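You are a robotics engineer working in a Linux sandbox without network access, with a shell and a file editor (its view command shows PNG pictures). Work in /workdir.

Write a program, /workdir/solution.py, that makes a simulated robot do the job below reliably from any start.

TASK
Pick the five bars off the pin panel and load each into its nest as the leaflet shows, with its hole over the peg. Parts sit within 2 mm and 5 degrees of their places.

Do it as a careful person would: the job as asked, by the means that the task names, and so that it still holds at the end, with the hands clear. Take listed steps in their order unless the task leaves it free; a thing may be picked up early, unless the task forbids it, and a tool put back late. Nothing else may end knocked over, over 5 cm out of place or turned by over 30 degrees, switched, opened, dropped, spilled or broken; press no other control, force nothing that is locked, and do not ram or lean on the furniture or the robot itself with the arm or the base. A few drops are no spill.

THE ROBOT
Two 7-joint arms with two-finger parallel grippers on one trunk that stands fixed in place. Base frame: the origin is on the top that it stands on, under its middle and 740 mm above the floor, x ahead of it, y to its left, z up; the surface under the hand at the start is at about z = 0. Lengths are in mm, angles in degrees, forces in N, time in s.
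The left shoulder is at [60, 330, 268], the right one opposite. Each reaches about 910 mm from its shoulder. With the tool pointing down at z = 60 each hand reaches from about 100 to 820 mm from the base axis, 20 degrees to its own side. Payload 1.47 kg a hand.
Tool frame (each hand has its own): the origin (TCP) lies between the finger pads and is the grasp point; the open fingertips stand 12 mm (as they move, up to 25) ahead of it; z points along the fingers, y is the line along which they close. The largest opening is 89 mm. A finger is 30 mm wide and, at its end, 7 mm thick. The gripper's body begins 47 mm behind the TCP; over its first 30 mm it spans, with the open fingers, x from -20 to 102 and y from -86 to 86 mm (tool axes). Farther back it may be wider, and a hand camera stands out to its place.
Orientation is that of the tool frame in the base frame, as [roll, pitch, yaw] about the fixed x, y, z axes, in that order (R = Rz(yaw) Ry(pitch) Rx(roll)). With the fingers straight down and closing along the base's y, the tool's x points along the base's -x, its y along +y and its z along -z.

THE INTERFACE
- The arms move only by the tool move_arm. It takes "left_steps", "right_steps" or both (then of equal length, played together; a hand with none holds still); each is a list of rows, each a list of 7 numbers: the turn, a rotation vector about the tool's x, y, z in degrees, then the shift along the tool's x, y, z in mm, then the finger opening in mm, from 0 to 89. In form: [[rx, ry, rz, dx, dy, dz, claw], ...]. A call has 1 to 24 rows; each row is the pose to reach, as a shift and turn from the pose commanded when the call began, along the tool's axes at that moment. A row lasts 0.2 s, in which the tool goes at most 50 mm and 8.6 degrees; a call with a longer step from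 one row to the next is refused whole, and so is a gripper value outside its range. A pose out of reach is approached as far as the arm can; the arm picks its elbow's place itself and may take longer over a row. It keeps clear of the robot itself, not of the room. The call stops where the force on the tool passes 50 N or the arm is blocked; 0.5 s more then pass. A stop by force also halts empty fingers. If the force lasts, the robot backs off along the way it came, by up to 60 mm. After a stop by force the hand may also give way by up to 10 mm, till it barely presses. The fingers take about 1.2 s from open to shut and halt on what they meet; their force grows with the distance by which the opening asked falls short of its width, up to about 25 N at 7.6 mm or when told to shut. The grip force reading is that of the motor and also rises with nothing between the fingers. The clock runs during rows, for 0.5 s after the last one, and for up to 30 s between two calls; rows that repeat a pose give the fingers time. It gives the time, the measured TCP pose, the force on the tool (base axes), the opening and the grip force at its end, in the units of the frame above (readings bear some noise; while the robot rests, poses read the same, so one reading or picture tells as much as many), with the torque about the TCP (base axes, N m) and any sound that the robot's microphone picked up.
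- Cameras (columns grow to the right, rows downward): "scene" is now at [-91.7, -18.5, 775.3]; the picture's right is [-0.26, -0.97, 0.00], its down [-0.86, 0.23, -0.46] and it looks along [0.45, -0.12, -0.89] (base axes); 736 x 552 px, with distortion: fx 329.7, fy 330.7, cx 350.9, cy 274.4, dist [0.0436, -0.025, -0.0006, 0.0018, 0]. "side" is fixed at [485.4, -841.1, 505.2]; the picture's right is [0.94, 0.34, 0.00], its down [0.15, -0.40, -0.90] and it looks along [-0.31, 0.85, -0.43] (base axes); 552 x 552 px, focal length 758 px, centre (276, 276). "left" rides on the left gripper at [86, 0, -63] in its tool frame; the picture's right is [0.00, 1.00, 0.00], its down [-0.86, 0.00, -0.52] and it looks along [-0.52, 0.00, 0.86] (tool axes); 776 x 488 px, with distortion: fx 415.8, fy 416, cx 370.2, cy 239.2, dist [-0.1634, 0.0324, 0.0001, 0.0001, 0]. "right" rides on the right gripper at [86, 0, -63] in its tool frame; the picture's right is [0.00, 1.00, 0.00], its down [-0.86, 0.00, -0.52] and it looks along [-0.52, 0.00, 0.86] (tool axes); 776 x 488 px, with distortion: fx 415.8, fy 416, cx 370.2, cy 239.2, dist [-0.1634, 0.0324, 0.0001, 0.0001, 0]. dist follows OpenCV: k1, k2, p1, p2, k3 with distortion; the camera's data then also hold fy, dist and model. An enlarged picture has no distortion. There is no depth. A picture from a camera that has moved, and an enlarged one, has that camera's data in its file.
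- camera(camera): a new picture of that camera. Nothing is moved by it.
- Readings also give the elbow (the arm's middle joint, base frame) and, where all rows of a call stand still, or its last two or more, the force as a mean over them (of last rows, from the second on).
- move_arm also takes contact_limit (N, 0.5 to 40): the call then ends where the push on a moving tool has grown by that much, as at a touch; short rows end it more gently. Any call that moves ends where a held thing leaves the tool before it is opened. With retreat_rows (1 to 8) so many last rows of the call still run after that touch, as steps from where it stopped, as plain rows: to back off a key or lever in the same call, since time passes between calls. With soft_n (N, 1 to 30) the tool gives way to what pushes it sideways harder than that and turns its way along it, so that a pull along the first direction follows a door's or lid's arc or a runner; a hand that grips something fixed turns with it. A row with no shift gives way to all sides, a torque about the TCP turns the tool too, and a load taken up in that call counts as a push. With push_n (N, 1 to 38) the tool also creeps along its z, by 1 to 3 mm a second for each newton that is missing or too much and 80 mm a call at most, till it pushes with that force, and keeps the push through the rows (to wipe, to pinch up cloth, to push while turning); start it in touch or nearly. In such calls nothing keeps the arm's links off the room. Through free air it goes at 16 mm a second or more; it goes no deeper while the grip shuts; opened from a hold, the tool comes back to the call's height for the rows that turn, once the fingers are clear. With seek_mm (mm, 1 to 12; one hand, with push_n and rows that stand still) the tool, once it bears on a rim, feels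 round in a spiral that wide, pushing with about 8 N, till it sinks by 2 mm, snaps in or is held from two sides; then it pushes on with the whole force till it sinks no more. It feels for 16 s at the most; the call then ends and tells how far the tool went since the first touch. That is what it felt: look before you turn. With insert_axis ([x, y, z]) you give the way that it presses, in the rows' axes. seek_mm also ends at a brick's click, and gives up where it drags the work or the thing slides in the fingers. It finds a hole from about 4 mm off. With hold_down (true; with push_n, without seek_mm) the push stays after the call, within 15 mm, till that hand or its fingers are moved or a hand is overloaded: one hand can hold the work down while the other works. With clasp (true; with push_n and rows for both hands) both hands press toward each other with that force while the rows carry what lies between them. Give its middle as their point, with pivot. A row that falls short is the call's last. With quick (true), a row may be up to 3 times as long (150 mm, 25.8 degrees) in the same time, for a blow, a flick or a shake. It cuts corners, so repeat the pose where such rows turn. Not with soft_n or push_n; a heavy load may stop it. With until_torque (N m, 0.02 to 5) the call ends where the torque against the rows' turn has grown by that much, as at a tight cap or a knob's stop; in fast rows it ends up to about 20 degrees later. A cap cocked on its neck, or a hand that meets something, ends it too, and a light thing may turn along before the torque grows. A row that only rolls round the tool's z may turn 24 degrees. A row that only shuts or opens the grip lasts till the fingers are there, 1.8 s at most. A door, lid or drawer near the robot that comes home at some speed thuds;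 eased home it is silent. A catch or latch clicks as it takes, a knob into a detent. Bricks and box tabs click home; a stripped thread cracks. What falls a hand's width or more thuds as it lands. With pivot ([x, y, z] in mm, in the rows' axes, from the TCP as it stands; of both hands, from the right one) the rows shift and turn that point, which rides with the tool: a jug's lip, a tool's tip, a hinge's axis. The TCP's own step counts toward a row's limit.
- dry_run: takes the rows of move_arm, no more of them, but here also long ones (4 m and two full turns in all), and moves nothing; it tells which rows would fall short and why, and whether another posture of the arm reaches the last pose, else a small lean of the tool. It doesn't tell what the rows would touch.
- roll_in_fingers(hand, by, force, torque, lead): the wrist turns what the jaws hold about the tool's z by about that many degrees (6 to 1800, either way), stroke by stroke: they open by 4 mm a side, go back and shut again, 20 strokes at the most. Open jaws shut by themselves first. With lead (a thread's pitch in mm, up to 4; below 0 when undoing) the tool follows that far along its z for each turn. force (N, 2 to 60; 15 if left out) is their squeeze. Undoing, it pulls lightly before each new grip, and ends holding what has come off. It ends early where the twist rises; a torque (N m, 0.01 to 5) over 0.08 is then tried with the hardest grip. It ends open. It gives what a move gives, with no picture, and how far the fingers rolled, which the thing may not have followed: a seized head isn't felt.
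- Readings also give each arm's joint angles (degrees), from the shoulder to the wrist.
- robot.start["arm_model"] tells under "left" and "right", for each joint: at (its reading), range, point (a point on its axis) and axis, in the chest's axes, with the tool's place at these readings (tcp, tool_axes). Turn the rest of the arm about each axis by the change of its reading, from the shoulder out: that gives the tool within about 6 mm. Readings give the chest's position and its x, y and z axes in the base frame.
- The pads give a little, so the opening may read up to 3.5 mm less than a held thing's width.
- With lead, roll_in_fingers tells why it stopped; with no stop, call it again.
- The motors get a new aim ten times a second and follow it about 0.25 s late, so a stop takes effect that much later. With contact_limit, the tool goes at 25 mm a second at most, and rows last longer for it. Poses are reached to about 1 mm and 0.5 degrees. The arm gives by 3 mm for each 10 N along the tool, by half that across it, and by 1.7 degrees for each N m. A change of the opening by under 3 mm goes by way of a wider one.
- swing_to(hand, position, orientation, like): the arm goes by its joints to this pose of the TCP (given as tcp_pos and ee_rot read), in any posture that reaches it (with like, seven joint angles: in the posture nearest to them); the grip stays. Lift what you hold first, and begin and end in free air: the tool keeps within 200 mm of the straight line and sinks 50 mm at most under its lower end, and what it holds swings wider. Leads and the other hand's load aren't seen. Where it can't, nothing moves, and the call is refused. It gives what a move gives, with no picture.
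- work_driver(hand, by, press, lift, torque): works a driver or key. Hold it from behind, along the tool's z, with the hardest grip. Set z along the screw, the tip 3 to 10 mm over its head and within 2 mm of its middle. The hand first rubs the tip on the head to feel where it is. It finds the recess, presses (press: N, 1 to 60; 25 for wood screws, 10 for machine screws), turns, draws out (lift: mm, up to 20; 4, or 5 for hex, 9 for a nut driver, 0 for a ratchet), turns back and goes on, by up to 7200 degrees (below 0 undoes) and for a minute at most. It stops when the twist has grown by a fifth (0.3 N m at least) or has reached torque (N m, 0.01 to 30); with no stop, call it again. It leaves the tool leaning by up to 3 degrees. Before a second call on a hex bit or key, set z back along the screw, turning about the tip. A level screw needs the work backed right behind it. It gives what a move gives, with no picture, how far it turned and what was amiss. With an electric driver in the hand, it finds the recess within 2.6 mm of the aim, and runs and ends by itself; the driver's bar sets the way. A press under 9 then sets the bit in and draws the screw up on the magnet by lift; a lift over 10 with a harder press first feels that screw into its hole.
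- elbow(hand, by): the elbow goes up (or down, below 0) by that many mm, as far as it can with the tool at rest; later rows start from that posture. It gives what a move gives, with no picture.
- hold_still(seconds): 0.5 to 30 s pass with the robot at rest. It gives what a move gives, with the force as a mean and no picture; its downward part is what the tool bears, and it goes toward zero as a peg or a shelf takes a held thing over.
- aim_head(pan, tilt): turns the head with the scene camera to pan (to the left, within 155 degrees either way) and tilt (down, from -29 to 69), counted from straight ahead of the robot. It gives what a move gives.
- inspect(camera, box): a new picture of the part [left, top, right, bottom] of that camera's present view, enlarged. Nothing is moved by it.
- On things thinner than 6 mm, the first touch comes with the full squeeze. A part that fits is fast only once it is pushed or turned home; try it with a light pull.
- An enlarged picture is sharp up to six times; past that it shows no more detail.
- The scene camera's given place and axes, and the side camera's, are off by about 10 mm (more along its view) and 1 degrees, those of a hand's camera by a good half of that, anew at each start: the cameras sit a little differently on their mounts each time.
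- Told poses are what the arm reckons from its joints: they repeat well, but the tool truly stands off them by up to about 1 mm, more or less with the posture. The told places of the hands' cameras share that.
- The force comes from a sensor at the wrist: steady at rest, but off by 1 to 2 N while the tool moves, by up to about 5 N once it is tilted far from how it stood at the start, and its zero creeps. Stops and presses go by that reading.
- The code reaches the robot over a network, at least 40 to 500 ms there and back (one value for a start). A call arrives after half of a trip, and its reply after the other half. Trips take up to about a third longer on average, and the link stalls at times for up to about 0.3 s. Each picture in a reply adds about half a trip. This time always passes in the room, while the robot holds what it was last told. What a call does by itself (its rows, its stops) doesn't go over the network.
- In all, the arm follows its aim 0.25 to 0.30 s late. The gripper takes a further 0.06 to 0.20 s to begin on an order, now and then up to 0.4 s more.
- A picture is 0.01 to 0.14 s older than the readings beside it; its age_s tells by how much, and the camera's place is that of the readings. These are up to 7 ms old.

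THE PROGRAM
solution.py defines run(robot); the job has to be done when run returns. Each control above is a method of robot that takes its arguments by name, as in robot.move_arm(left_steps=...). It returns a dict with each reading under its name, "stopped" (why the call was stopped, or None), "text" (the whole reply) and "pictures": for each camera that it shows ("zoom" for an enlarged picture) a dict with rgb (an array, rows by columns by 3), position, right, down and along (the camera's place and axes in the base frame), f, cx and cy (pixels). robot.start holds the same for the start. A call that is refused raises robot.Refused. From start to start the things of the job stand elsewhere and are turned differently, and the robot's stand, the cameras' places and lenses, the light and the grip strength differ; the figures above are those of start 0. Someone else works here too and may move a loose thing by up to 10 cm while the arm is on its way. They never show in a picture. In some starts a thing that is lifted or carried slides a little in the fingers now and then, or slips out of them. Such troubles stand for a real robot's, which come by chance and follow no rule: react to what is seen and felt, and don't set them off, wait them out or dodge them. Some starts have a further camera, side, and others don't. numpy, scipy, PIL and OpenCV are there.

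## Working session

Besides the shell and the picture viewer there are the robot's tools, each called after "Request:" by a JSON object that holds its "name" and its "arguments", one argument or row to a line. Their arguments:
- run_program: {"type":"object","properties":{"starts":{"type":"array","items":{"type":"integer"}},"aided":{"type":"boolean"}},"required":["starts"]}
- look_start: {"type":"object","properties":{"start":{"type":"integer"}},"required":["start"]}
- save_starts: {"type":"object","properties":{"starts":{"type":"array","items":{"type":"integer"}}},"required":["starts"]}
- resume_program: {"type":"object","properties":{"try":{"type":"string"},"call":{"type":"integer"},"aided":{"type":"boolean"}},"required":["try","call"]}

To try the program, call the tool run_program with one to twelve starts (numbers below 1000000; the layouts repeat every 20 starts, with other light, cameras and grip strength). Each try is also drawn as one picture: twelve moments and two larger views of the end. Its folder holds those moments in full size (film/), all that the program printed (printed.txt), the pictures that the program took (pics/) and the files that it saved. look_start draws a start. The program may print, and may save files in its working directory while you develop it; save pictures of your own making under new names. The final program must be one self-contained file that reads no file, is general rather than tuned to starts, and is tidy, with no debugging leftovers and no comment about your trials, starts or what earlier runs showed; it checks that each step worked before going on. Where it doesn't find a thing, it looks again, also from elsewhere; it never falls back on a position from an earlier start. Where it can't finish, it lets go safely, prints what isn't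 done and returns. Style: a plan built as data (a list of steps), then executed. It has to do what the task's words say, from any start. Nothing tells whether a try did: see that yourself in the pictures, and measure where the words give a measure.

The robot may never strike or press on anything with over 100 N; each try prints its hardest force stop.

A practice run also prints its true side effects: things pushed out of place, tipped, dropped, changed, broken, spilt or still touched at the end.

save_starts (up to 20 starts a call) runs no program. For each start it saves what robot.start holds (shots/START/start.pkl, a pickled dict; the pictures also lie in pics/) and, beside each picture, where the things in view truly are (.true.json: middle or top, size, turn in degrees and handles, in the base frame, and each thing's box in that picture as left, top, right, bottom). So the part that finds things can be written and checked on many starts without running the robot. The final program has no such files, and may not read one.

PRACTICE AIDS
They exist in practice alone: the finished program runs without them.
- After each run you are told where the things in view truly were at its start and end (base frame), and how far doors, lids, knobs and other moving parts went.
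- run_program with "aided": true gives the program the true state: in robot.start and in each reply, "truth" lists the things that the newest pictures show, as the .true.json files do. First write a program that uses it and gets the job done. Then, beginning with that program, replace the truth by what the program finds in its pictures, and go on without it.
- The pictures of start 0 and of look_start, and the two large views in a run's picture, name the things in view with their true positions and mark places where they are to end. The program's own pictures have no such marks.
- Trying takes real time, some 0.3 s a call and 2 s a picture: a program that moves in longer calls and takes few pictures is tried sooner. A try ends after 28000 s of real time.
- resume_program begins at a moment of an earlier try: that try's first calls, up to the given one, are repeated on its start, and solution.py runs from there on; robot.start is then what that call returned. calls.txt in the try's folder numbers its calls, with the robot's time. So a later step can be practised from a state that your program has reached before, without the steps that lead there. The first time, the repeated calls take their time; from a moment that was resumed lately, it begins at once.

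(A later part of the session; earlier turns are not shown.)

```bash
cd /workdir; cat src/40_bars.py src/50_bench.py
```

```text
# ---------------------------------------------------------------- bars in pictures

HALF_TURN = frame(yaw=180)
# How far off the guess of a bar's pose may be: along and about its x, y and z.
ROUGH, CLOSE = (3, 1.5, 2, 12, 5, 2), (1.2, 0.8, 1, 4, 2, 1)
SLID, HELD = (1.5, 1.2, 0.05, 0.1, 0.1, 1.2), (0.06, 0.3, 0.4, 0.5, 0.6, 0.4)
SLIDES = np.array([(0, 0, -sunk, 0, pitch, 0) for sunk, pitch in product(np.arange(-2, 10, 0.5), range(-20, 21))])
AROUND = np.pad(lattice(np.arange(-5, 5.1, 0.25), np.arange(-3, 3.1, 0.25), [0]), ((0, 0), (0, 3)))
PLAIN_TOP = lattice(np.arange(-32.5, 21, 1.5), np.linspace(-3.6, 3.6, 4), [BAR_HALF[2]]).reshape(-1, 4, 3)
# Against the panel's grey: the logarithms of red and of blue over green, and the share of its brightness.
LOOKS = {"red": (1.05, -0.08, 0.45), "brass": (0.15, -0.65, 0.8), "blue": (-0.58, 0.65, 0.45),
         "black": (-0.03, 0.03, 0.33), "steel": (-0.04, 0.0, 1.0)}


def bar_edges():
    """Short pieces of a bar's edges and of its hole's rims: points, directions, and the faces they part."""
    (half_x, half_y, half_z), (ex, ey, ez) = BAR_HALF, np.eye(3)
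    steps, pieces = np.linspace(-1, 1, 4)[:, None], []
    for up in (-1, 1):
        for side in (-1, 1):
            pieces += [((x, side * half_y, up * half_z) + 4.2 * steps * ex, ex, up * ez * 13, side * ey * 6, 1.0)
                       for x in np.linspace(-28.5, 28.5, 6)]
            pieces += [((side * half_x, y, up * half_z) + 2 * steps * ey, ey, up * ez * 13, side * ex * 6, 1.0)
                       for y in (-2.8, 2.8)]
        for angles in np.radians(np.arange(0, 360, 22.5)).reshape(4, 4, 1):
            out, round_ = np.cos(angles) * ex + np.sin(angles) * ey, np.cos(angles) * ey - np.sin(angles) * ex
            pieces.append(((HOLE_X, 0, up * half_z) + HOLE_RADIUS * out, round_, up * ez * 13, 0 * ez, 0.7))
    return (np.array([p[0] for p in pieces]), np.array([np.broadcast_to(p[1], (4, 3)) for p in pieces]),
            np.array([p[2:4] for p in pieces]), np.array([p[4] for p in pieces]))


EDGE_POINTS, EDGE_WAYS, EDGE_FACES, EDGE_WEIGHTS = bar_edges()
IS_RIM = ~EDGE_FACES[:, 1].any(1)
IS_END, IS_SIDE = EDGE_FACES[:, 1, 0] != 0, EDGE_FACES[:, 1, 1] != 0


def strength(gradient):
    return np.log1p(np.sqrt(np.sum(gradient * gradient, axis=-1)) / 1.5)


def bar_guesses(view, middle, radius):
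    """(score, pose) of the bar-like outlines whose top lies at the middle's height, within radius of it."""
    step, size = 1.3, 2 * round((radius + 45) / 1.3) + 1
    grid = plane(frame(middle), radius + 45, radius + 45, step)
    photo = cv2.GaussianBlur(view.colours(grid), (0, 0), 0.6)
    usable = view.shows(grid) & (np.linalg.norm(grid - middle, axis=2) < radius)
    best, best_yaw = np.zeros((2, size, size), np.float32)

    def at(image, *places):
        return [np.roll(image, (-y, -x), (0, 1)) for x, y in places]

    for yaw in np.arange(0, 180, 4):
        turn = cv2.getRotationMatrix2D((size // 2, size // 2), float(yaw), 1)
        turned = cv2.warpAffine(photo, turn, (size, size))
        along, across = (cv2.Sobel(turned, -1, *order, scale=0.125) for order in ((1, 0), (0, 1)))
        lines = cv2.blur(cv2.dilate(strength(cv2.blur(across, (11, 1))), np.ones((3, 1))), (41, 1))
        spots = cv2.dilate(strength(cv2.blur(turned, (3, 3)) - cv2.blur(turned, (9, 7))), np.ones((3, 3)))
        hole, score = np.maximum(*at(spots, (-21, 0), (21, 0))), 0
        for half, grain in ((5, strength(np.abs(along) + np.abs(across))), (3, strength(1.5 * along))):
            sides = at(lines, (0, -half), (0, half))
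            ends = at(cv2.dilate(strength(cv2.blur(along, (1, 2 * half - 3))), np.ones((1, 5))), (-27, 0), (27, 0))
            score = np.maximum(score, np.minimum(*sides) + 0.25 * sum(sides) + 0.3 * np.minimum(*ends) + 0.15 * sum(ends)
                               + 0.08 * half * hole - 2 * cv2.blur(grain, (35, 2 * half - 5)))
        score = cv2.warpAffine(score, turn, (size, size), flags=cv2.WARP_INVERSE_MAP | cv2.INTER_LINEAR) * usable
        best_yaw[score > best] = yaw
        best = np.maximum(best, score)
    peaks = np.argwhere((best == cv2.dilate(best, np.ones((9, 9)))) & (best > 1.5))
    return [(best[r, c], frame(grid[r, c] - (0, 0, BAR_HALF[2]), best_yaw[r, c])) for r, c in peaks]


def edge_facing(view, bar):
    """From 0 to 1, how plainly each piece of edge is turned toward a view."""
    toward = unit(local(bar, view.pose[:3, 3]) - EDGE_POINTS.mean(1))
    widest = np.einsum("pfk,pk->pf", EDGE_FACES, toward).max(1) * view.scale(bar[:3, 3])
    return np.clip(widest / 2 - 0.5, 0, 1)


def edge_weights(view, bar):
    """How much each piece of edge counts in a view: nothing if it is turned away or hidden."""
    return EDGE_WEIGHTS * edge_facing(view, bar) * view.sees(put(bar, EDGE_POINTS)).all(1)


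def seen_edges(view, bar):
    """Where the rounded edges appear to lie from a view's place, and which of them are the bar's outline."""
    toward = unit(local(bar, view.pose[:3, 3]) - EDGE_POINTS)
    faces = unit(EDGE_FACES)
    outward = faces.sum(1)[:, None]
    grazed = unit(np.cross(EDGE_WAYS, toward))
    grazed *= np.sign(np.sum(grazed * outward, axis=2, keepdims=True))
    outline = np.einsum("pfk,pk->pf", faces, toward[:, 1]).prod(1) < 0
    bulge = np.where(outline[:, None, None], grazed, unit(outward))
    return EDGE_POINTS + EDGE_RADIUS * (bulge - outward), outline


def changed(bar, changes, points):
    """Where points on a bar come to lie with each change of its pose."""
    turns = Rotation.from_rotvec(changes[:, 3:], degrees=True).as_matrix()
    return put(bar, points.reshape(-1, 3) @ turns.transpose(0, 2, 1) + changes[:, None, :3])


def contrasts(view, bar, changes, points, ways, blur):
    """For each change of a bar's pose, the contrast across these short lines on it, blurred by so many mm."""
    ways = unit(view.pixels(put(bar, points + 0.1 * ways)) - view.pixels(put(bar, points)))
    pixels = view.pixels(changed(bar, changes, points)).astype(np.float32)
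    right, down = (cv2.remap(image, pixels, None, cv2.INTER_CUBIC).reshape(len(changes), -1, 4, 3)
                   for image in view.gradients(blur * view.scale(bar[:3, 3])))
    return strength((down * ways[..., :1] - right * ways[..., 1:]).mean(2))


def edge_strengths(view, bar, changes, used, blur):
    return contrasts(view, bar, changes, seen_edges(view, bar)[0][used], EDGE_WAYS[used], blur)


def edge_scores(views, bar, changes, blur, rims=True):
    scores = np.zeros(len(changes))
    for view in views:
        weight = edge_weights(view, bar) * np.where(IS_RIM, rims, np.where(seen_edges(view, bar)[1], 1.2, 0.5))
        if weight.any():
            scores += edge_strengths(view, bar, changes, weight > 0, blur) @ weight[weight > 0]
    return scores


def fit_bar(views, guess, spread, rims=True):
    """The pose that lays a bar's edges best on the pictures'. spread: how far off the guess may be."""
    random, spread = np.random.default_rng(0), np.asarray(spread, float)
    bar = guess
    scatter = np.diag(spread ** 2)
    for blur, rounds in ((1.2, 5), (0.7, 6), (0.35, 8)):
        so_far, mean = between(guess, bar), np.zeros(6)
        scatter += np.diag(np.minimum(spread, blur * np.array([0.4, 0.4, 0.6, 3, 1.3, 0.8])) ** 2)
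        for _ in range(rounds):
            draws = mean + random.standard_normal((250, 6)) @ np.linalg.cholesky(scatter).T
            scores = edge_scores(views, bar, draws, blur, rims) - 0.2 * np.sum(((so_far + draws) / spread) ** 2, axis=1)
            best = draws[np.argsort(-scores)[:25]]
            scatter = 0.25 * scatter + 0.75 * (best - mean).T @ (best - mean) / len(best)
            mean = best.mean(0)
        bar = bar @ small(mean)
    return bar


def edge_sightings(view, bar, reach):
    """For points on a bar's edges: the pixel of the nearest sharp edge, the way across it, and how sure that is."""
    points, outline = seen_edges(view, bar)
    used = ((edge_facing(view, bar) > 0.5)[:, None] & view.sees(put(bar, points))).ravel()
    points, ways, outline = points.reshape(-1, 3)[used], EDGE_WAYS.reshape(-1, 3)[used], np.repeat(outline, 4)[used]
    scale, pixels = view.scale(bar[:3, 3]), view.pixels(put(bar, points))
    along = view.pixels(put(bar, points + 0.25 * ways)) - pixels
    across = unit(along) @ [[0, 1], [-1, 0]]
    offsets = np.linspace(-1, 1, 31) * max(reach * scale, 2.5)
    grid = (pixels[:, None, None] + along[:, None, None] * np.arange(-2, 3)[:, None, None]
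            + across[:, None, None] * offsets[:, None]).astype(np.float32)
    right, down = (cv2.remap(image, grid.reshape(-1, 31, 2), None, cv2.INTER_CUBIC).reshape(-1, 5, 31, 3).mean(1)
                   for image in view.gradients(0.8))
    contrast = np.linalg.norm(right * across[:, None, :1] + down * across[:, None, 1:], axis=2)
    rows, peak = np.arange(len(points)), (contrast * np.hanning(35)[2:-2])[:, 1:-1].argmax(1) + 1
    offset = offsets[peak] + (offsets[1] - offsets[0]) * summit(*(contrast[rows, peak + k] for k in (-1, 0, 1)))
    blur = np.hypot(0.3 + 1.5 / (contrast[rows, peak] + 0.1), np.where(outline, 0.01, 0.15) * scale)
    return points, pixels + across * offset[:, None], across / blur[:, None]


def polish_bar(views, guess, spread):
    """Refine a bar's pose, from within half a mm, by measuring its edges to a fraction of a pixel."""
    views = [view for view in views if (edge_weights(view, guess) > 0.3).any()]
    change = np.zeros(6)

    def misfit(change):
        bar = guess @ small(change)
        off = np.concatenate([[]] + [np.sum((view.pixels(put(bar, points)) - pixels) * across, axis=1)
                                     for view, (points, pixels, across) in zip(views, sightings)])
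        return np.r_[change / spread, np.sign(off) * np.sqrt(np.log1p(off * off))]

    for reach in (0.7, 0.45, 0.3):
        sightings = [edge_sightings(view, guess @ small(change), reach) for view in views]
        change = least_squares(misfit, change, x_scale=spread, max_nfev=20).x
    return guess @ small(change)


def best_of(views, bars, changes, blur):
    """Of all these changes to each of these poses, the outcome whose edges show best."""
    scores = np.array([edge_scores(views, bar, changes, blur) for bar in bars])
    which, change = np.unravel_index(scores.argmax(), scores.shape)
    return bars[which] @ small(changes[change])


def merit(views, bar, changes=np.zeros((1, 6)), blur=0.5):
    """For each change of a bar's pose, by how much its edges stand out; an outline without an edge counts against it."""
    merits = np.zeros(len(changes))
    for view in views:
        outline = seen_edges(view, bar)[1]
        weight = edge_weights(view, bar) * np.where(IS_RIM, blur < 1, np.where(outline, 1.2, 0.5))
        if weight.any():
            used = weight > 0
            strengths = np.minimum(edge_strengths(view, bar, changes, used, blur), 2.4)
            merits += (strengths - np.where(outline, 1.0, 0.5)[used]) @ weight[used]
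    return merits


def postures(eye, guess):
    """Poses, sloped and rolled in every way, that look like the guess from the eye; each with shifts that do so too."""
    ray = unit(guess[:3, 3] - eye)
    for slope, roll in product(np.tan(np.radians(np.arange(-40, 41, 10))), (0, 45, 90, 135)):
        x, y, z = axis = unit(guess[:3, 0] + slope * ray)
        bar = frame(guess[:3, 3], np.degrees(np.arctan2(y, x)), -np.degrees(np.arcsin(z)), roll)
        heights = np.arange(3, 29, 2.5) if guess[2, 3] < PANEL_TOP else np.arange(24, 60, 2.5)
        shifts = lattice((heights - guess[2, 3]) / ray[2], np.arange(-12, 13, 4), [-2, 0, 2])
        yield roll, bar, np.pad(shifts @ [ray, axis, unit(np.cross(ray, axis))] @ bar[:3, :3], ((0, 0), (0, 3)))


def steadiness(bar):
    """A factor that favours the poses in which bars mostly come to rest: level, and on a face or a side."""
    return 1 - 0.12 * min(1, 3 * np.abs(bar[2, 1:3]).min()) - 0.06 * min(1, 8 * abs(bar[2, 0]))


def top_strip(bar):
    """Points along the middle of the face of a bar that is most nearly up."""
    return plane(raised(bar, np.abs(bar[2, 1:3]) @ [5.5, 3]), 20, 0, 1.0)


def settle_bar(views, guess):
    """Fit a guess that may be shifted along its length, and may have the hole at either end."""
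    bar = fit_bar(views, guess, ROUGH, rims=False)
    slides = np.outer(np.arange(-20, 20.1, 0.5), np.eye(6)[0])
    return fit_bar(views, best_of(views, [bar, bar @ HALF_TURN], slides, 0.7), CLOSE)


def face_up(bar):
    """A bar is alike on both faces: of its two frames, the one whose z points up."""
    return bar if bar[2, 2] >= 0 else bar @ frame(roll=180)


def track_bar(views, bar):
    """Fit a bar that is about where it was. One that lay about level can only have slid."""
    spread = SLID if bar[2, 2] > 0.95 else CLOSE
    return polish_bar(views, fit_bar(views, bar, spread), spread)


def fit_held_bar(views, gripped, last):
    """Fit a bar between the fingers, where it can only have sunk and tipped since it was gripped.

    Its ends and hole should lie on edges, no edge should cross its top, and it most likely sits as it last did.
    """
    moved = np.linalg.norm((SLIDES - between(gripped, last))[:, [2, 4]] / (1, 2), axis=1)
    scores = -1.5 * np.clip(moved - 0.5, 0, 1) - 0.3 * moved
    for view in views:
        weight = EDGE_WEIGHTS * edge_facing(view, gripped) * ~IS_SIDE
        scores += np.minimum(edge_strengths(view, gripped, SLIDES, weight > 0, 0.35), 2) @ weight[weight > 0]
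        scores -= 2.6 * contrasts(view, gripped, SLIDES, PLAIN_TOP, np.array([0, 1, 0]), 0.4).max(1)
    return polish_bar(views, fit_bar(views, gripped @ small(SLIDES[scores.argmax()]), HELD), 1.5 * np.array(HELD))


def support(views, bar, pieces=~IS_RIM, fewest=8):
    """The share of these pieces of a bar's outline, as far as in view, at whose top or bottom a picture has an edge."""
    sharp, shown = 0.0, 0.0
    for view in views:
        used = (edge_weights(view, bar) > 0.5) & pieces
        if used.any():
            aside = unit(np.cross([1, 0, 0], local(bar, view.pose[:3, 3]))) + [1, 0, 0]
            on, *beside = edge_strengths(view, bar, np.outer([0, -1.5, 1.5], np.r_[aside, 0, 0, 0]), used, 0.5)
            found = np.zeros(len(used))
            found[used] = np.clip((on - np.mean(beside, axis=0)) / 0.5, 0, 1)
            sharp += found.reshape(2, -1).max(0).sum()
            shown += used.reshape(2, -1).any(0).sum()
    return sharp / max(shown, fewest)


def hole_evidence(views, bar):
    """How much more the colours vary at the hole's place than at the same place at the other end."""
    ratios = []
    for view in views:
        up = np.sign(local(bar, view.pose[:3, 3])[2]) * BAR_HALF[2]
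        grids = [plane(bar @ frame((x, 0, up)), 4, 4, 0.5) for x in (HOLE_X, -HOLE_X)]
        patches = [cv2.GaussianBlur(view.colours(grid), (0, 0), 1.2)[view.shows(grid)] for grid in grids]
        if min(map(len, patches)) > 150:
            hole, plain = (patch.var(0).sum() + 2 for patch in patches)
< truncated lines 275-279 >
...s, bar):
    """How far from the hole's place the plainest ring lies, in the worst of the views that show the place."""
    misses = []
    for view in views:
        used = IS_RIM & (edge_weights(view, bar) > 0)
        if used.sum() == 4:
            quarters = edge_strengths(view, bar, AROUND, used, 0.35)
            misses.append(np.linalg.norm(AROUND[(quarters.min(1) + quarters.mean(1)).argmax()]))
    return max(misses, default=np.inf)


def is_there(views, bar):
    """Whether the pictures show a bar's sides at this pose, and enough of its ends and hole."""
    return support(views, bar, IS_SIDE) > 0.58 and support(views, bar, ~IS_SIDE, 2) > 0.4


def shows_hole(views, bar):
    return hole_evidence(views, bar) > 0.6 and min(hole_miss([view], bar) for view in views) < 1


def quality(views, bar):
    """By this, the best of several fits to one thing is chosen."""
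    return merit(views, bar)[0] * support(views, bar) * steadiness(bar) * (1.15 if shows_hole(views, bar) else 1)


def is_plain(views, bar):
    """Whether no edge crosses a bar's top between its hole and its far end."""
    strip = top_strip(bar)[0]
    shades = [np.log(view.colours(strip)[view.sees(strip)] + 8) for view in views]
    return max((np.abs(shade[3:] - shade[:-3]).max() for shade in shades if len(shade) > 12), default=1) < 0.27


def colour_misfits(views, strip, white):
    """How unlike each of the bars' colours a strip of points looks. Glare pales, so the fullest view counts."""
    seen = np.array([(np.median(view.colours(strip)[view.shows(strip)], axis=0) + 1) / white
                     for view in views if view.shows(strip).mean() > 0.3])
    if not len(seen):
        return dict.fromkeys(LOOKS, 9.0)
    tints = np.log(seen[:, [0, 2]] / seen[:, [1]])
    looks = np.r_[tints[np.linalg.norm(tints, axis=1).argmax()], 0.5 * np.log(seen.mean(1).min())]
    return {colour: np.linalg.norm(looks - (*tint, 0.5 * np.log(shade))) for colour, (*tint, shade) in LOOKS.items()}


def match_colours(misfits, colours):
    """Which of the seen things each of these colours is, for those that fit any."""
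    table = np.array([[misfit[colour] for misfit in misfits] for colour in colours]).reshape(len(colours), len(misfits))
    return {colours[i]: j for i, j in zip(*linear_sum_assignment(np.minimum(table, 0.6) ** 2)) if table[i, j] < 0.55}


# ---------------------------------------------------------------- what is known of the bench

class Bench:
    """The poses of the parts and bars, and how the hand camera truly sits on the tool."""

    TOOL_SLACK = np.array([0.4, 0.4, 0.4, 0.08, 0.08, 0.08])
    MOUNT_SLACK = np.array([6.0, 6.0, 6.0, 0.8, 0.8, 0.8])
    PART_SLACK = np.array([50.0, 50.0, 0.5, 10.0])

    def __init__(self):
        self.parts, self.bars = {}, {}
        self.mount_error = np.zeros(6)
        self.survey, self.spoilt = [], []
        self.head_pan = 0.0
        self.white = np.ones(3)

    @property
    def mount(self):
        return CAMERA @ small(self.mount_error)

    def sight(self, view, names, reaches):
        """(part, point on it, pixel) of every mark that is found within its kind's reach."""
        sightings = []
        for name in names:
            for mark in PARTS[name].marks:
                if mark.kind in reaches:
                    pixel = sight_mark(view, self.parts[name] @ mark.pose, mark, reaches[mark.kind])
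                    if pixel is not None:
                        sightings.append((name, mark.pose[:3, 3], pixel))
        return sightings

    def tie(self, view, calibrating=False):
        """Correct a hand picture's pose by the marks in it; when calibrating, the mount and parts too."""
        names = [name for name in ("panel", "fixture") if name in self.parts]
        view.heights = self.heights
        if calibrating and view not in self.survey:
            self.survey.append(view)
        for reaches in ({"disc": 22}, {"disc": 3, "screw": 2.5}) if calibrating else ({"disc": 3, "screw": 2},):
            view.sightings = self.sight(view, names, reaches)
            self.adjust(self.survey if calibrating else [view], names if calibrating else [])

    def adjust(self, views, free_parts):
        """Bundle adjustment of the views' poses and, if parts are free, of those and the mount."""
        shared = 6 + 4 * len(free_parts) if free_parts else 0
        start = np.concatenate(([self.mount_error] if shared else [])
                               + [np.r_[self.parts[n][:3, 3], heading(self.parts[n])] for n in free_parts]
                               + [view.slack for view in views])
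        part_start = start[6:shared].reshape(-1, 4) * [1, 1, 0, 1]

        def unpack(x):
            placed = x[6:shared].reshape(-1, 4)
            parts = {**self.parts, **{n: frame(p[:3], p[3]) for n, p in zip(free_parts, placed)}}
            return (x[:6] if shared else self.mount_error), placed, parts, x[shared:].reshape(-1, 6)

        def misfit(x):
            error, placed, parts, slacks = unpack(x)
            mount = CAMERA @ small(error)
            terms = [error / self.MOUNT_SLACK, (placed - part_start) / self.PART_SLACK, slacks / self.TOOL_SLACK]
            for view, slack in zip(views, slacks):
                if view.sightings:
                    points = [put(parts[name], point) for name, point, _ in view.sightings]
                    off = view.pixels(points, view.tool @ small(slack) @ mount) - [s[2] for s in view.sightings]
                    terms.append(off / 0.25 / (1 + (off / 0.5) ** 2) ** 0.25)
            return np.concatenate([term.ravel() for term in terms])

        self.mount_error, _, self.parts, slacks = unpack(least_squares(misfit, start, x_scale="jac", max_nfev=30).x)
        for view, slack in zip(views, slacks):
            view.slack, view.pose = slack, view.tool @ small(slack) @ self.mount

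    def spans(self, name):
        """Whether the survey has seen marks at both ends of a part, so that no station is miscounted."""
        ys = [point[1] for view in self.survey for part, point, _ in view.sightings if part == name]
        return len(ys) >= 8 and min(ys) < -100 and max(ys) > 100

    def fit_leaflet(self, view):
        """Set the leaflet's pose by its printed discs in this view; False if too few of them show."""
        for reach in (10, 3):
            sightings = self.sight(view, ["leaflet"], {"disc": reach})
            if len(sightings) < 6:
                return False
            points, pixels = (np.array([s[k] for s in sightings]) for k in (1, 2))
            pose = self.parts["leaflet"]
            fit = least_squares(lambda x: (view.pixels(put(frame((*x[:2], 0), x[2]), points)) - pixels).ravel(),
                                [*pose[:2, 3], heading(pose)], loss="soft_l1")
            self.parts["leaflet"] = frame((*fit.x[:2], 0), fit.x[2])
        return True

    def read_plan(self, view):
        """The nest of each colour, from the leaflet's drawing of the loaded fixture; None if it is unclear."""
        sheet, strips = self.parts["leaflet"] @ SHEET, []
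        for y in PLAN_Y:
            pixel = sight_mark(view, sheet @ frame((PLAN_DISC_X, y, 0)), LEAFLET.marks[0], 4)
            strips.append(plane(sheet @ frame((PLAN_BAR_X, y, 0)), 8, 1.5, 0.5))
            if pixel is None or not view.shows(strips[-1]).all():
                return None
        paper = put(self.parts["leaflet"], LEAFLET.light)
        white = 0.75 * np.median(view.colours(paper)[view.shows(paper)], axis=0)
        plan = match_colours([colour_misfits([view], strip, white) for strip in strips], list(LOOKS))
        return plan if len(plan) == len(LOOKS) else None

    def find_bars(self, views, middle, radius, colours):
        """Note the poses of the bars of these colours that the views show near a place."""
        def promise(score, view, guess):
            misfits = colour_misfits([view], top_strip(guess), self.white)
            return score - 5 * max(0.25, min(misfits[colour] for colour in colours))

        guesses = [(score, view, guess) for view, top in product(views, (10, 36))
                   for score, guess in bar_guesses(view, (*middle[:2], top), radius)]
        tried, sure, unsure = [], [], []
        for _, view, guess in sorted(guesses, key=lambda guess: -promise(*guess))[:40 * len(colours)]:
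            if len(tried) == 7 + len(colours) or len(self.identify(views, sure, colours)) == len(colours):
                break
            starts = [] if self.is_taken(guess, sure, view) else self.starts(views, view, guess)
            if not starts or any(np.all(np.abs(local(bar, starts[0][:3, 3])) < (10, 3, 4)) for bar in tried):
                continue
            tried.append(starts[0])
            bars = sorted((face_up(settle_bar(views, bar)) for bar in starts), key=lambda bar: -quality(views, bar))
            for bar in [bar for bar in bars if self.is_real(views, bar) and not self.is_taken(bar, sure)][:1]:
                (sure if shows_hole(views, bar) and support(views, bar) > 0.9 else unsure).append(bar)
        for bars in [sure] + [[bar] for bar in sorted(unsure, key=lambda bar: -quality(views, bar))]:
            bars = [self.rested(views, bar) for bar in bars if not self.is_taken(bar, [])]
            self.bars.update(self.identify(views, bars, [colour for colour in colours if colour not in self.bars]))

    def identify(self, views, bars, colours):
        """Which of these bars has each of these colours."""
        misfits = [colour_misfits(views, top_strip(bar), self.white) for bar in bars]
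        return {colour: bars[k] for colour, k in match_colours(misfits, colours).items()}

    def starts(self, views, view, guess):
        """For each roll the best pose that lies on the things and looks like the guess in one view; the best first."""
        best = {}
        for roll, bar, changes in postures(view.pose[:3, 3], guess):
            changes = changes[self.could_lie(changed(bar, changes, BAR_HULL[::5]), 5)]
            if len(changes):
                bar, changes = bar @ small(changes.mean(0)), changes - changes.mean(0)
                merits = merit(views, bar, changes, 1.2) * steadiness(bar)
                if merits.max() > best.get(roll, [12])[0]:
                    best[roll] = merits.max(), bar @ small(changes[merits.argmax()])
        return [bar for _, bar in sorted(best.values(), key=lambda start: -start[0])]

    def is_real(self, views, bar):
        """Whether the views show a bar at a pose: its outline and its hole, or a very plain outline that is new."""
        outline = support(views, bar)
        if outline < 0.7 or not is_plain(views, bar):
            return False
        if shows_hole(views, bar):
            return self.could_lie(put(bar, BAR_HULL), 3 if outline < 0.9 else 8)
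        return (outline > 0.88 and merit(views, bar)[0] > 40 and support(self.survey, bar) < 0.45
                and self.could_lie(put(bar, BAR_HULL), 3))

    def rested(self, views, bar):
        """A fitted bar's pose, laid exactly level if it lies about flat on one of the levels under it."""
        levels = self.heights(put(bar, BAR_HULL), -1.5) + BAR_HALF[2]
        height = levels[np.abs(levels - bar[2, 3]).argmin()]
        if abs(height - bar[2, 3]) < 2.5 and abs(bar[2, 0]) < 0.05 and abs(bar[2, 1]) < 0.2:
            return track_bar(views, frame((*bar[:2, 3], height), heading(bar)))
        return polish_bar(views, bar, CLOSE)

    def is_taken(self, pose, found, view=None):
        """Whether a pose lies along a bar that is known already, or seems to in a view."""
        for bar in [*self.bars.values(), *found]:
            ends = put(pose, [[-25, 0, 0], [25, 0, 0]])
            if view is not None:
                ends = view.at_height(view.pixels(ends), bar[2, 3])
            if np.all(np.abs(local(frame(bar[:3, 3], heading(bar)), ends)[:, :2]) < (60, 8)):
                return True
        return False

    def could_lie(self, hulls, slack):
        """Whether bars with these hull points would be neither sunk in the parts nor afloat above the things."""
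        sunk = (self.heights(hulls, -2) - hulls[..., 2]).max(-1)
        afloat = (hulls[..., 2] - self.heights(hulls, slack, self.bars.values())).min(-1)
        return (sunk < slack) & (afloat < slack)

    def nest(self, number):
        return self.parts["fixture"] @ frame((0, STATIONS[number], NEST_FLOOR + BAR_HALF[2]))

    def free_cradles(self, colour):
        """The poses in which a bar could be laid on the panel's rests."""
        cradles = [self.parts["panel"] @ frame((x, y, REST_TOP + BAR_HALF[2]), yaw)
                   for x, y, yaw in product((0, -5, 5), STATIONS, (0, 180))]
        taken = np.reshape([put(bar, BAR_HULL) for bar in self.others(colour)], (-1, 3))
        return [cradle for cradle in cradles if not np.all(np.abs(local(cradle, taken)[:, :2]) < (39, 9), axis=1).any()]

    def others(self, colour):
        return [bar for other, bar in self.bars.items() if other != colour]

    def heights(self, points, margin=0.0, bars=()):
        """How high the parts and these bars reach under some points, if each is grown sideways by margin."""
        groups = [(pose, PARTS[name].blocks) for name, pose in self.parts.items()]
        groups.append((frame(yaw=self.head_pan), MAST_BLOCKS))
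        for bar in bars:
            half_y, half_z = np.abs(bar[2, [2, 1]]) @ [[6.5, 3], [3, 6.5]]
            slope, run = bar[2, 0], np.sqrt(1 - bar[2, 0] ** 2)
            slices = [(x * run, 0, 7, half_y, half_z + x * slope + 7 * abs(slope)) for x in range(-28, 29, 14)]
            groups.append((frame(bar[:3, 3], heading(bar)), slices))
        top = np.zeros(points.shape[:-1])
        for pose, blocks in groups:
            x, y, _ = np.moveaxis(local(pose, points), -1, 0)
            left, right, near, far = y.max() + margin, y.min() - margin, x.min() - margin, x.max() + margin
            for at_x, at_y, half_x, half_y, height in blocks:
                if near - half_x < at_x < far + half_x and right - half_y < at_y < left + half_y:
                    inside = (np.abs(x - at_x) < half_x + margin) & (np.abs(y - at_y) < half_y + margin)
                    top[inside] = np.maximum(top[inside], pose[2, 3] + height)
        if "leaflet" in self.parts:
            x, y, _ = np.moveaxis(local(self.parts["leaflet"], points), -1, 0)
            slope = np.minimum((x + margin) / np.tan(np.radians(SHEET_LEAN)), SHEET_HEIGHT)
            behind = (np.abs(y) < SHEET_HALF_WIDTH + margin) & (x < 200 + margin)
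            top = np.where(behind, np.maximum(top, slope), top)
        return top

    def headroom(self, tools, points, margin, without=None):
        """For each tool pose, the least height of these tool points over the things."""
        tools = np.asarray(tools)
        placed = points @ tools[:, :3, :3].transpose(0, 2, 1) + tools[:, None, :3, 3]
        return (placed[..., 2] - self.heights(placed, margin, self.others(without))).min(1)
```

```bash
cd /workdir; cat src/60_arm.py src/65_grips.py
```

```text
# ---------------------------------------------------------------- moving

def tool_yaw(pose):
    return np.degrees(np.arctan2(-pose[..., 0, 1], pose[..., 1, 1]))


def in_rows(start, poses, step, turn=7.0):
    """These poses with enough others between them that no row is longer than step or turn."""
    rows = []
    for pose in poses:
        change = between(start, pose)
        count = max(1, int(np.ceil(max(np.linalg.norm(change[:3]) / step, np.linalg.norm(change[3:]) / turn) - 1e-6)))
        rows += [start @ small(change * k / count) for k in range(1, count + 1)]
        start = pose
    return rows


def arc(start, end, turn):
    """Poses along the straight line from start to end, while the tool turns by turn about the vertical."""
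    level = [frame(yaw=-tool_yaw(pose)) @ pose for pose in (start, end)]
    tilt = between(*level) * [0, 0, 0, 1, 1, 1]
    shift = end[:3, 3] - start[:3, 3]
    count = int(np.ceil(max(np.linalg.norm(shift) / 28, np.hypot(turn, np.linalg.norm(tilt)) / 6.5, 1)))
    poses = []
    for share in np.arange(1, count + 1) / count:
        pose = frame(yaw=tool_yaw(start) + turn * share) @ level[0] @ small(tilt * share)
        pose[:3, 3] = start[:3, 3] + shift * share
        poses.append(pose)
    return poses


class Arm:
    """One arm. pose is where the tool reads; aim is where it was last told to be."""

    def __init__(self, robot, side):
        self.robot, self.side = robot, side
        self.base = np.add(robot.start["arm_model"][side]["point"][0], robot.start["chest position"])
        self.read(robot.start)
        self.aim, self.opening = self.pose, self.gap

    def read(self, reply):
        self.pose = frame(reply[self.side + "_tcp_pos"], *reply[self.side + "_ee_rot"][::-1])
        self.gap = reply[self.side + "_finger_gap"]
        self.joints = reply[self.side + "_joint angles"]

    def steps(self, poses):
        rows, before = [], np.zeros(3)
        for pose in poses:
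            shift, turn = np.split(between(self.aim, pose), 2)
            before = min(turn, turn - 360 * unit(turn), key=lambda way: np.linalg.norm(way - before))
            rows.append(np.r_[before, shift, self.opening].tolist())
        return {self.side + "_steps": rows}

    def move(self, poses, step=30.0, **options):
        """Go through the poses. Returns None, or why the robot stopped the move."""
        rows = in_rows(self.aim, poses, step)
        for first in range(0, len(rows), 24):
            batch = rows[first:first + 24]
            reply = self.robot.move_arm(**self.steps(batch), **options)
            self.read(reply)
            off = between(batch[-1], self.pose)
            if reply["stopped"] or np.linalg.norm(off[:3]) > 4 or np.linalg.norm(off[3:]) > 2:
                self.aim = self.pose
                if reply["stopped"]:
                    return reply["stopped"]
                raise OutOfReach("the arm fell short")
            self.aim = batch[-1] @ small(0.15 * off)
        return None

    def grip(self, opening):
        self.opening = opening
        self.move([self.aim])

    def trim(self):
        """Count the next shifts from where the tool reads."""
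        self.aim = frame(self.pose[:3, 3] - self.aim[:3, 3]) @ self.aim

    def reaches(self, rows):
        try:
            return "every row is in reach" in self.robot.dry_run(**self.steps(rows))["text"]
        except self.robot.Refused:
            return False

    def raise_elbow(self):
        """Bring the elbow up again if it has sunk toward the side where it brings the arm against the trunk."""
        if self.joints[2] > 10:
            with suppress(self.robot.Refused):
                self.read(self.robot.elbow(hand=self.side, by=150))
                self.aim = self.pose

    def swing(self, pose):
        """Go to a pose by the joints, into the posture with the elbow up. False if the arm cannot."""
        angles = Rotation.from_matrix(pose[:3, :3]).as_euler("xyz", degrees=True)
        upright = [float(self.bearing(pose)), -20, 0, 120, 0, 80, float(self.twist(pose))]
        try:
            reply = self.robot.swing_to(hand=self.side, position=pose[:3, 3].tolist(),
                                        orientation=angles.tolist(), like=upright)
        except self.robot.Refused:
            return False
        self.read(reply)
        self.aim = self.pose
        return not reply["stopped"]

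    def wrist_offset(self, pose):
        """Where the wrist stands from the arm's base, seen from above."""
        return pose[..., :2, 3] - WRIST_BEHIND * pose[..., :2, 2] - self.base[:2]

    def bearing(self, pose):
        return np.angle(self.wrist_offset(pose) @ [1, 1j], deg=True)

    def twist(self, pose):
        """The last joint's angle at a pose, with the elbow up."""
        return wrap(self.bearing(pose) - tool_yaw(pose) + 180)

    def is_easy(self, poses, strained=False):
        """Which poses keep the wrist clear of the shoulder, and the elbow and last joint clear of their ends."""
        to_wrist = poses[:, :3, 3] - WRIST_BEHIND * poses[:, :3, 2] - self.base
        along = np.sum(to_wrist * poses[:, :3, 2], axis=1)
        span = np.hypot(np.sqrt(np.sum(to_wrist ** 2, axis=1) - along ** 2) - WRIST_OFFSET, along)
        slack = 14 if strained else 6
        return ((np.linalg.norm(to_wrist[:, :2], axis=1) > WRIST_ROOM - slack) & (span > TIGHTEST_FOLD - 16 * strained)
                & (np.abs(self.twist(poses)) < EASY_TWIST + slack))

    def untwisted(self, pose):
        """The pose, turned about the vertical as far as it takes to keep the last joint from its end."""
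        excess = self.twist(pose) - np.clip(self.twist(pose), -EASY_TWIST, EASY_TWIST)
        return frame(pose[:3, 3], excess) @ frame(-pose[:3, 3]) @ pose

    def eased(self, pose, room=WRIST_ROOM, share=1.0):
        """The pose, tipped about the TCP as far as it takes to keep the wrist from the shoulder."""
        out = self.wrist_offset(pose)
        lack = np.clip((room - np.linalg.norm(out)) / WRIST_BEHIND, 0, 0.6)
        tip = small(np.r_[0, 0, 0, unit(np.array([-out[1], out[0], 0])) * np.degrees(np.arcsin(lack)) * share])
        eased = tip @ pose
        eased[:3, 3] = pose[:3, 3]
        return eased

    def turn_to(self, pose):
        """The turn about the vertical that leads to a pose without passing the last joint's end."""
        turn = wrap(tool_yaw(pose) - tool_yaw(self.aim))
        last_joint = self.joints[6] + wrap(self.bearing(pose) - self.bearing(self.aim)) - turn
        return turn + 360 * np.round((last_joint - self.twist(pose)) / 360)


# ---------------------------------------------------------------- choosing a grip

# grasp is the tool's pose in the bar's frame. A goal of None means a bare spot of the bench.
Transfer = namedtuple("Transfer", "grasp opening goal")
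OPENINGS = (22.0, 18.0)


def firm_grasps():
    """Grasps across a bar's width, with both corners of each fingertip below its top. Deep and central ones first."""
    ranked = []
    for facing, lean, along, depth in product((0, 180), range(-18, 19, 3), np.arange(-21, 22, 1.5), (10, 7.5, 5, 4.2, 3.5)):
        if depth - FINGER_HALF_WIDTH * abs(np.tan(np.radians(lean))) >= 1.5:
            tool = pointing_down((along, 0, BAR_HALF[2] - depth), facing, lean) @ frame((0, 0, -fingertip(13)))
            ranked.append((abs(along) + 0.4 * abs(lean) + 20 / (depth - 2.5) + facing / 1000, tool))
    return np.array([tool for _, tool in sorted(ranked, key=lambda grasp: grasp[0])])


def loose_grasps(half_height):
    """All the grasps whose pads cover a fair patch of a bar's upright faces, and how poorly each one holds."""
    face = lattice(np.arange(-34.5, 35), [0], np.arange(0.5 - half_height, half_height))
    tips = lattice(np.arange(-48, 49, 1.5), [0], np.arange(-half_height, half_height + 9, 0.8))
    grasps, costs = [], []
    for lean in range(-48, 49, 6):
        attitude = pointing_down((0, 0, 0), 0, lean)
        x, _, z = np.moveaxis(local(attitude, face - tips[:, None]), -1, 0)
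        for tip, covered in zip(tips, (np.abs(x) < FINGER_HALF_WIDTH - 1) & (z < 0)):
            if covered.sum() >= 18 and face[covered, 2].min() < half_height - 2:
                grasps.append(frame(tip) @ attitude @ frame((0, 0, -fingertip(13))))
                costs.append((abs(face[covered, 0].mean()) + 6) / np.sqrt(covered.sum()))
    return np.array(grasps), np.array(costs)


FIRM_GRASPS = firm_grasps()
LOOSE_GRASPS = {13: loose_grasps(BAR_HALF[2]), 6: loose_grasps(BAR_HALF[1])}
# The closed fingertips on a bar's top, in a level frame there.
PRESSES = np.array([pointing_down((along, aside, FINGER_HALF_WIDTH * np.sin(np.radians(abs(lean)))), facing, lean)
                    @ frame((0, 0, -fingertip(0))) for facing, lean, aside, along
                    in product((0, 180, 90, 270), (0, 15, -15), (0, 4, -4, 8, -8), (0, 14, -14))])


class Planner:
    """Chooses how to handle a bar, among the other things as the bench knows them."""

    def __init__(self, bench, arm, colour, nest):
        self.bench, self.arm, self.colour, self.nest = bench, arm, colour, nest

    def is_clear(self, tools, opening, margin):
        """Which of these tool poses keep the fingers a margin from all other things, and the body some more."""
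        fine = np.ones(len(tools), bool)
        for points, aside, above in ((finger_ends(opening), margin, 0.6), (hand_hull(opening), 2.5 * margin, 2.5 * margin)):
            if fine.any():
                fine[fine] = self.bench.headroom(tools[fine], points, aside, self.colour) > above
        return fine

    def is_usable(self, tools, opening, margin):
        """Which tool poses are clear, unlike any that has failed, and easy for the arm (less so, if the margin is tight)."""
        fine = self.arm.is_easy(tools, margin < 1.5) & (tools[:, 2, 2] < -np.cos(np.radians(42)))
        for pose, reach in self.bench.spoilt:
            fine &= ((np.linalg.norm(tools[:, :3, 3] - pose[:3, 3], axis=1) > reach)
                     | (np.linalg.norm(tools[:, :3, :3] - pose[:3, :3], axis=(1, 2)) > 0.2))
        fine[fine] = self.is_clear(tools[fine], opening, margin)
        return fine

    def fitting(self, grasps, bar, opening, margin):
        return grasps[self.is_usable(bar @ grasps, opening, margin)]

    def leads_to_nest(self, bar):
        """Whether a bar at this pose could go to the nest in one firm grasp."""
        return len(self.fitting(self.fitting(FIRM_GRASPS, bar, OPENINGS[-1], 1.2), self.nest, OPENINGS[-1], 1.2)) > 0

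    def firm_transfer(self, bar):
        """A firm grasp that takes a bar to its nest, or else to a cradle from which it can be taken there."""
        cradles = sorted(self.bench.free_cradles(self.colour), key=lambda cradle: np.linalg.norm((cradle - bar)[:3, 3]) // 50)
        for margins in ((2.6, 1.6), (1.4, 0.9)):
            takes = [(self.fitting(FIRM_GRASPS, bar, opening, margin), opening, margin)
                     for margin, opening in product(margins, OPENINGS)]
            for goal, (found, opening, margin) in product([self.nest] + cradles, takes):
                found = self.fitting(found, goal, opening, margin)
                if len(found) and (goal is self.nest or self.leads_to_nest(goal)):
                    return Transfer(found[0], opening, goal)
        return None

    def loose_transfer(self, bar, margin=1.0):
        """The best grasp that at least lifts a bar, across its width or, if it lies on its side, its thickness."""
        options = []
        for upright, askew, facing in product((0, 90, -90), (0, 20, -20), (0, 180)):
            width, turn = 6 if upright else 13, frame(roll=upright + askew) @ frame(yaw=facing)
            if abs((bar @ turn)[2, 1]) > 0.55 or (bar @ turn)[2, 2] < 0:
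                continue
            grasps, costs = LOOSE_GRASPS[width]
            tools = bar @ turn @ grasps
            costs = costs + np.arccos(np.clip(-tools[:, 2, 2], -1, 1)) + abs(askew) / 20 - self.arm.is_easy(tools)
            for room, cost in ((7, 0), (4, 0.5)):
                opening = width + room + abs(askew) / 8
                fine = np.flatnonzero(self.is_usable(tools, opening, margin))
                if len(fine):
                    best = fine[costs[fine].argmin()]
                    options.append((costs[best] + cost, Transfer(turn @ grasps[best], opening, None)))
        return min(options, key=lambda option: option[0], default=(0, None))[1]

    def drag(self, bar):
        """Where to press on a bar that cannot be gripped, and the shortest shift after which it can; or None."""
        hull, level = put(bar, BAR_HULL), frame(bar[:3, 3], heading(bar))
        presses = raised(level, np.abs(bar[2, 1:3]) @ BAR_HALF[1:]) @ PRESSES
        for length, way in product((10, 20, 32, 45, 60, 80, 100), (0, 180, 90, 270, 45, 135, 225, 315)):
            shifts = np.outer(np.linspace(0, length, length // 4 + 1), (level @ frame(yaw=way))[:3, 0])
            sunk = (self.bench.heights(hull + shifts[:, None], -1, self.bench.others(self.colour)) - hull[:, 2]).max(1)
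            if sunk.max() > max(sunk[0], 0) + 1.5 or sunk[-1] > 2:
                continue
            fine = np.all([self.is_usable(frame(shift) @ presses, 0, 0.8) for shift in shifts], axis=0)
            if fine.any() and self.loose_transfer(frame(shifts[-1]) @ bar, 3):
                return presses[fine][0], shifts[-1]
        return None

    def bare_spots(self, in_hand):
        """Tool poses that stand a held bar on the bare bench, as flat as may be. The handiest ones first."""
        attitudes = [pointing_down((0, 0, 0), 0, lean) @ frame(roll=roll)
                     for lean, roll in product(range(-20, 21, 10), (0, 18, -18, 36, -36))]
        attitudes.sort(key=lambda tool: 0.2 * tool[2, 2] - abs((tool @ in_hand)[2, 2]))
        panel, points = self.bench.parts["panel"], np.r_[put(in_hand, BAR_HULL), finger_ends(13)]
        spots = put(panel, lattice(np.arange(-130, 200, 20), np.arange(-560, 261, 30), [BAR_HALF[2]]))
        spots = spots[np.argsort(np.linalg.norm(spots - self.arm.aim[:3, 3], axis=1))]
        flats = np.array([frame(spot, heading(panel) + yaw) for spot, yaw in product(spots, range(0, 360, 45))])
        flats = flats[self.bench.headroom(flats, lattice(np.arange(-50, 51, 10), np.arange(-30, 31, 10), [0]), 5, self.colour) > 0]
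        for onward, attitude in product((True, False), attitudes[:4]):
            bar = attitude @ in_hand
            grasp = frame(yaw=-heading(bar)) @ frame((*-bar[:2, 3], -BAR_HALF[2] - put(attitude, points)[:, 2].min())) @ attitude
            for flat in flats[self.is_usable(raised(flats @ grasp, 8), OPENINGS[0], 4)]:
                if not onward or self.leads_to_nest(flat):
                    yield flat @ grasp
```

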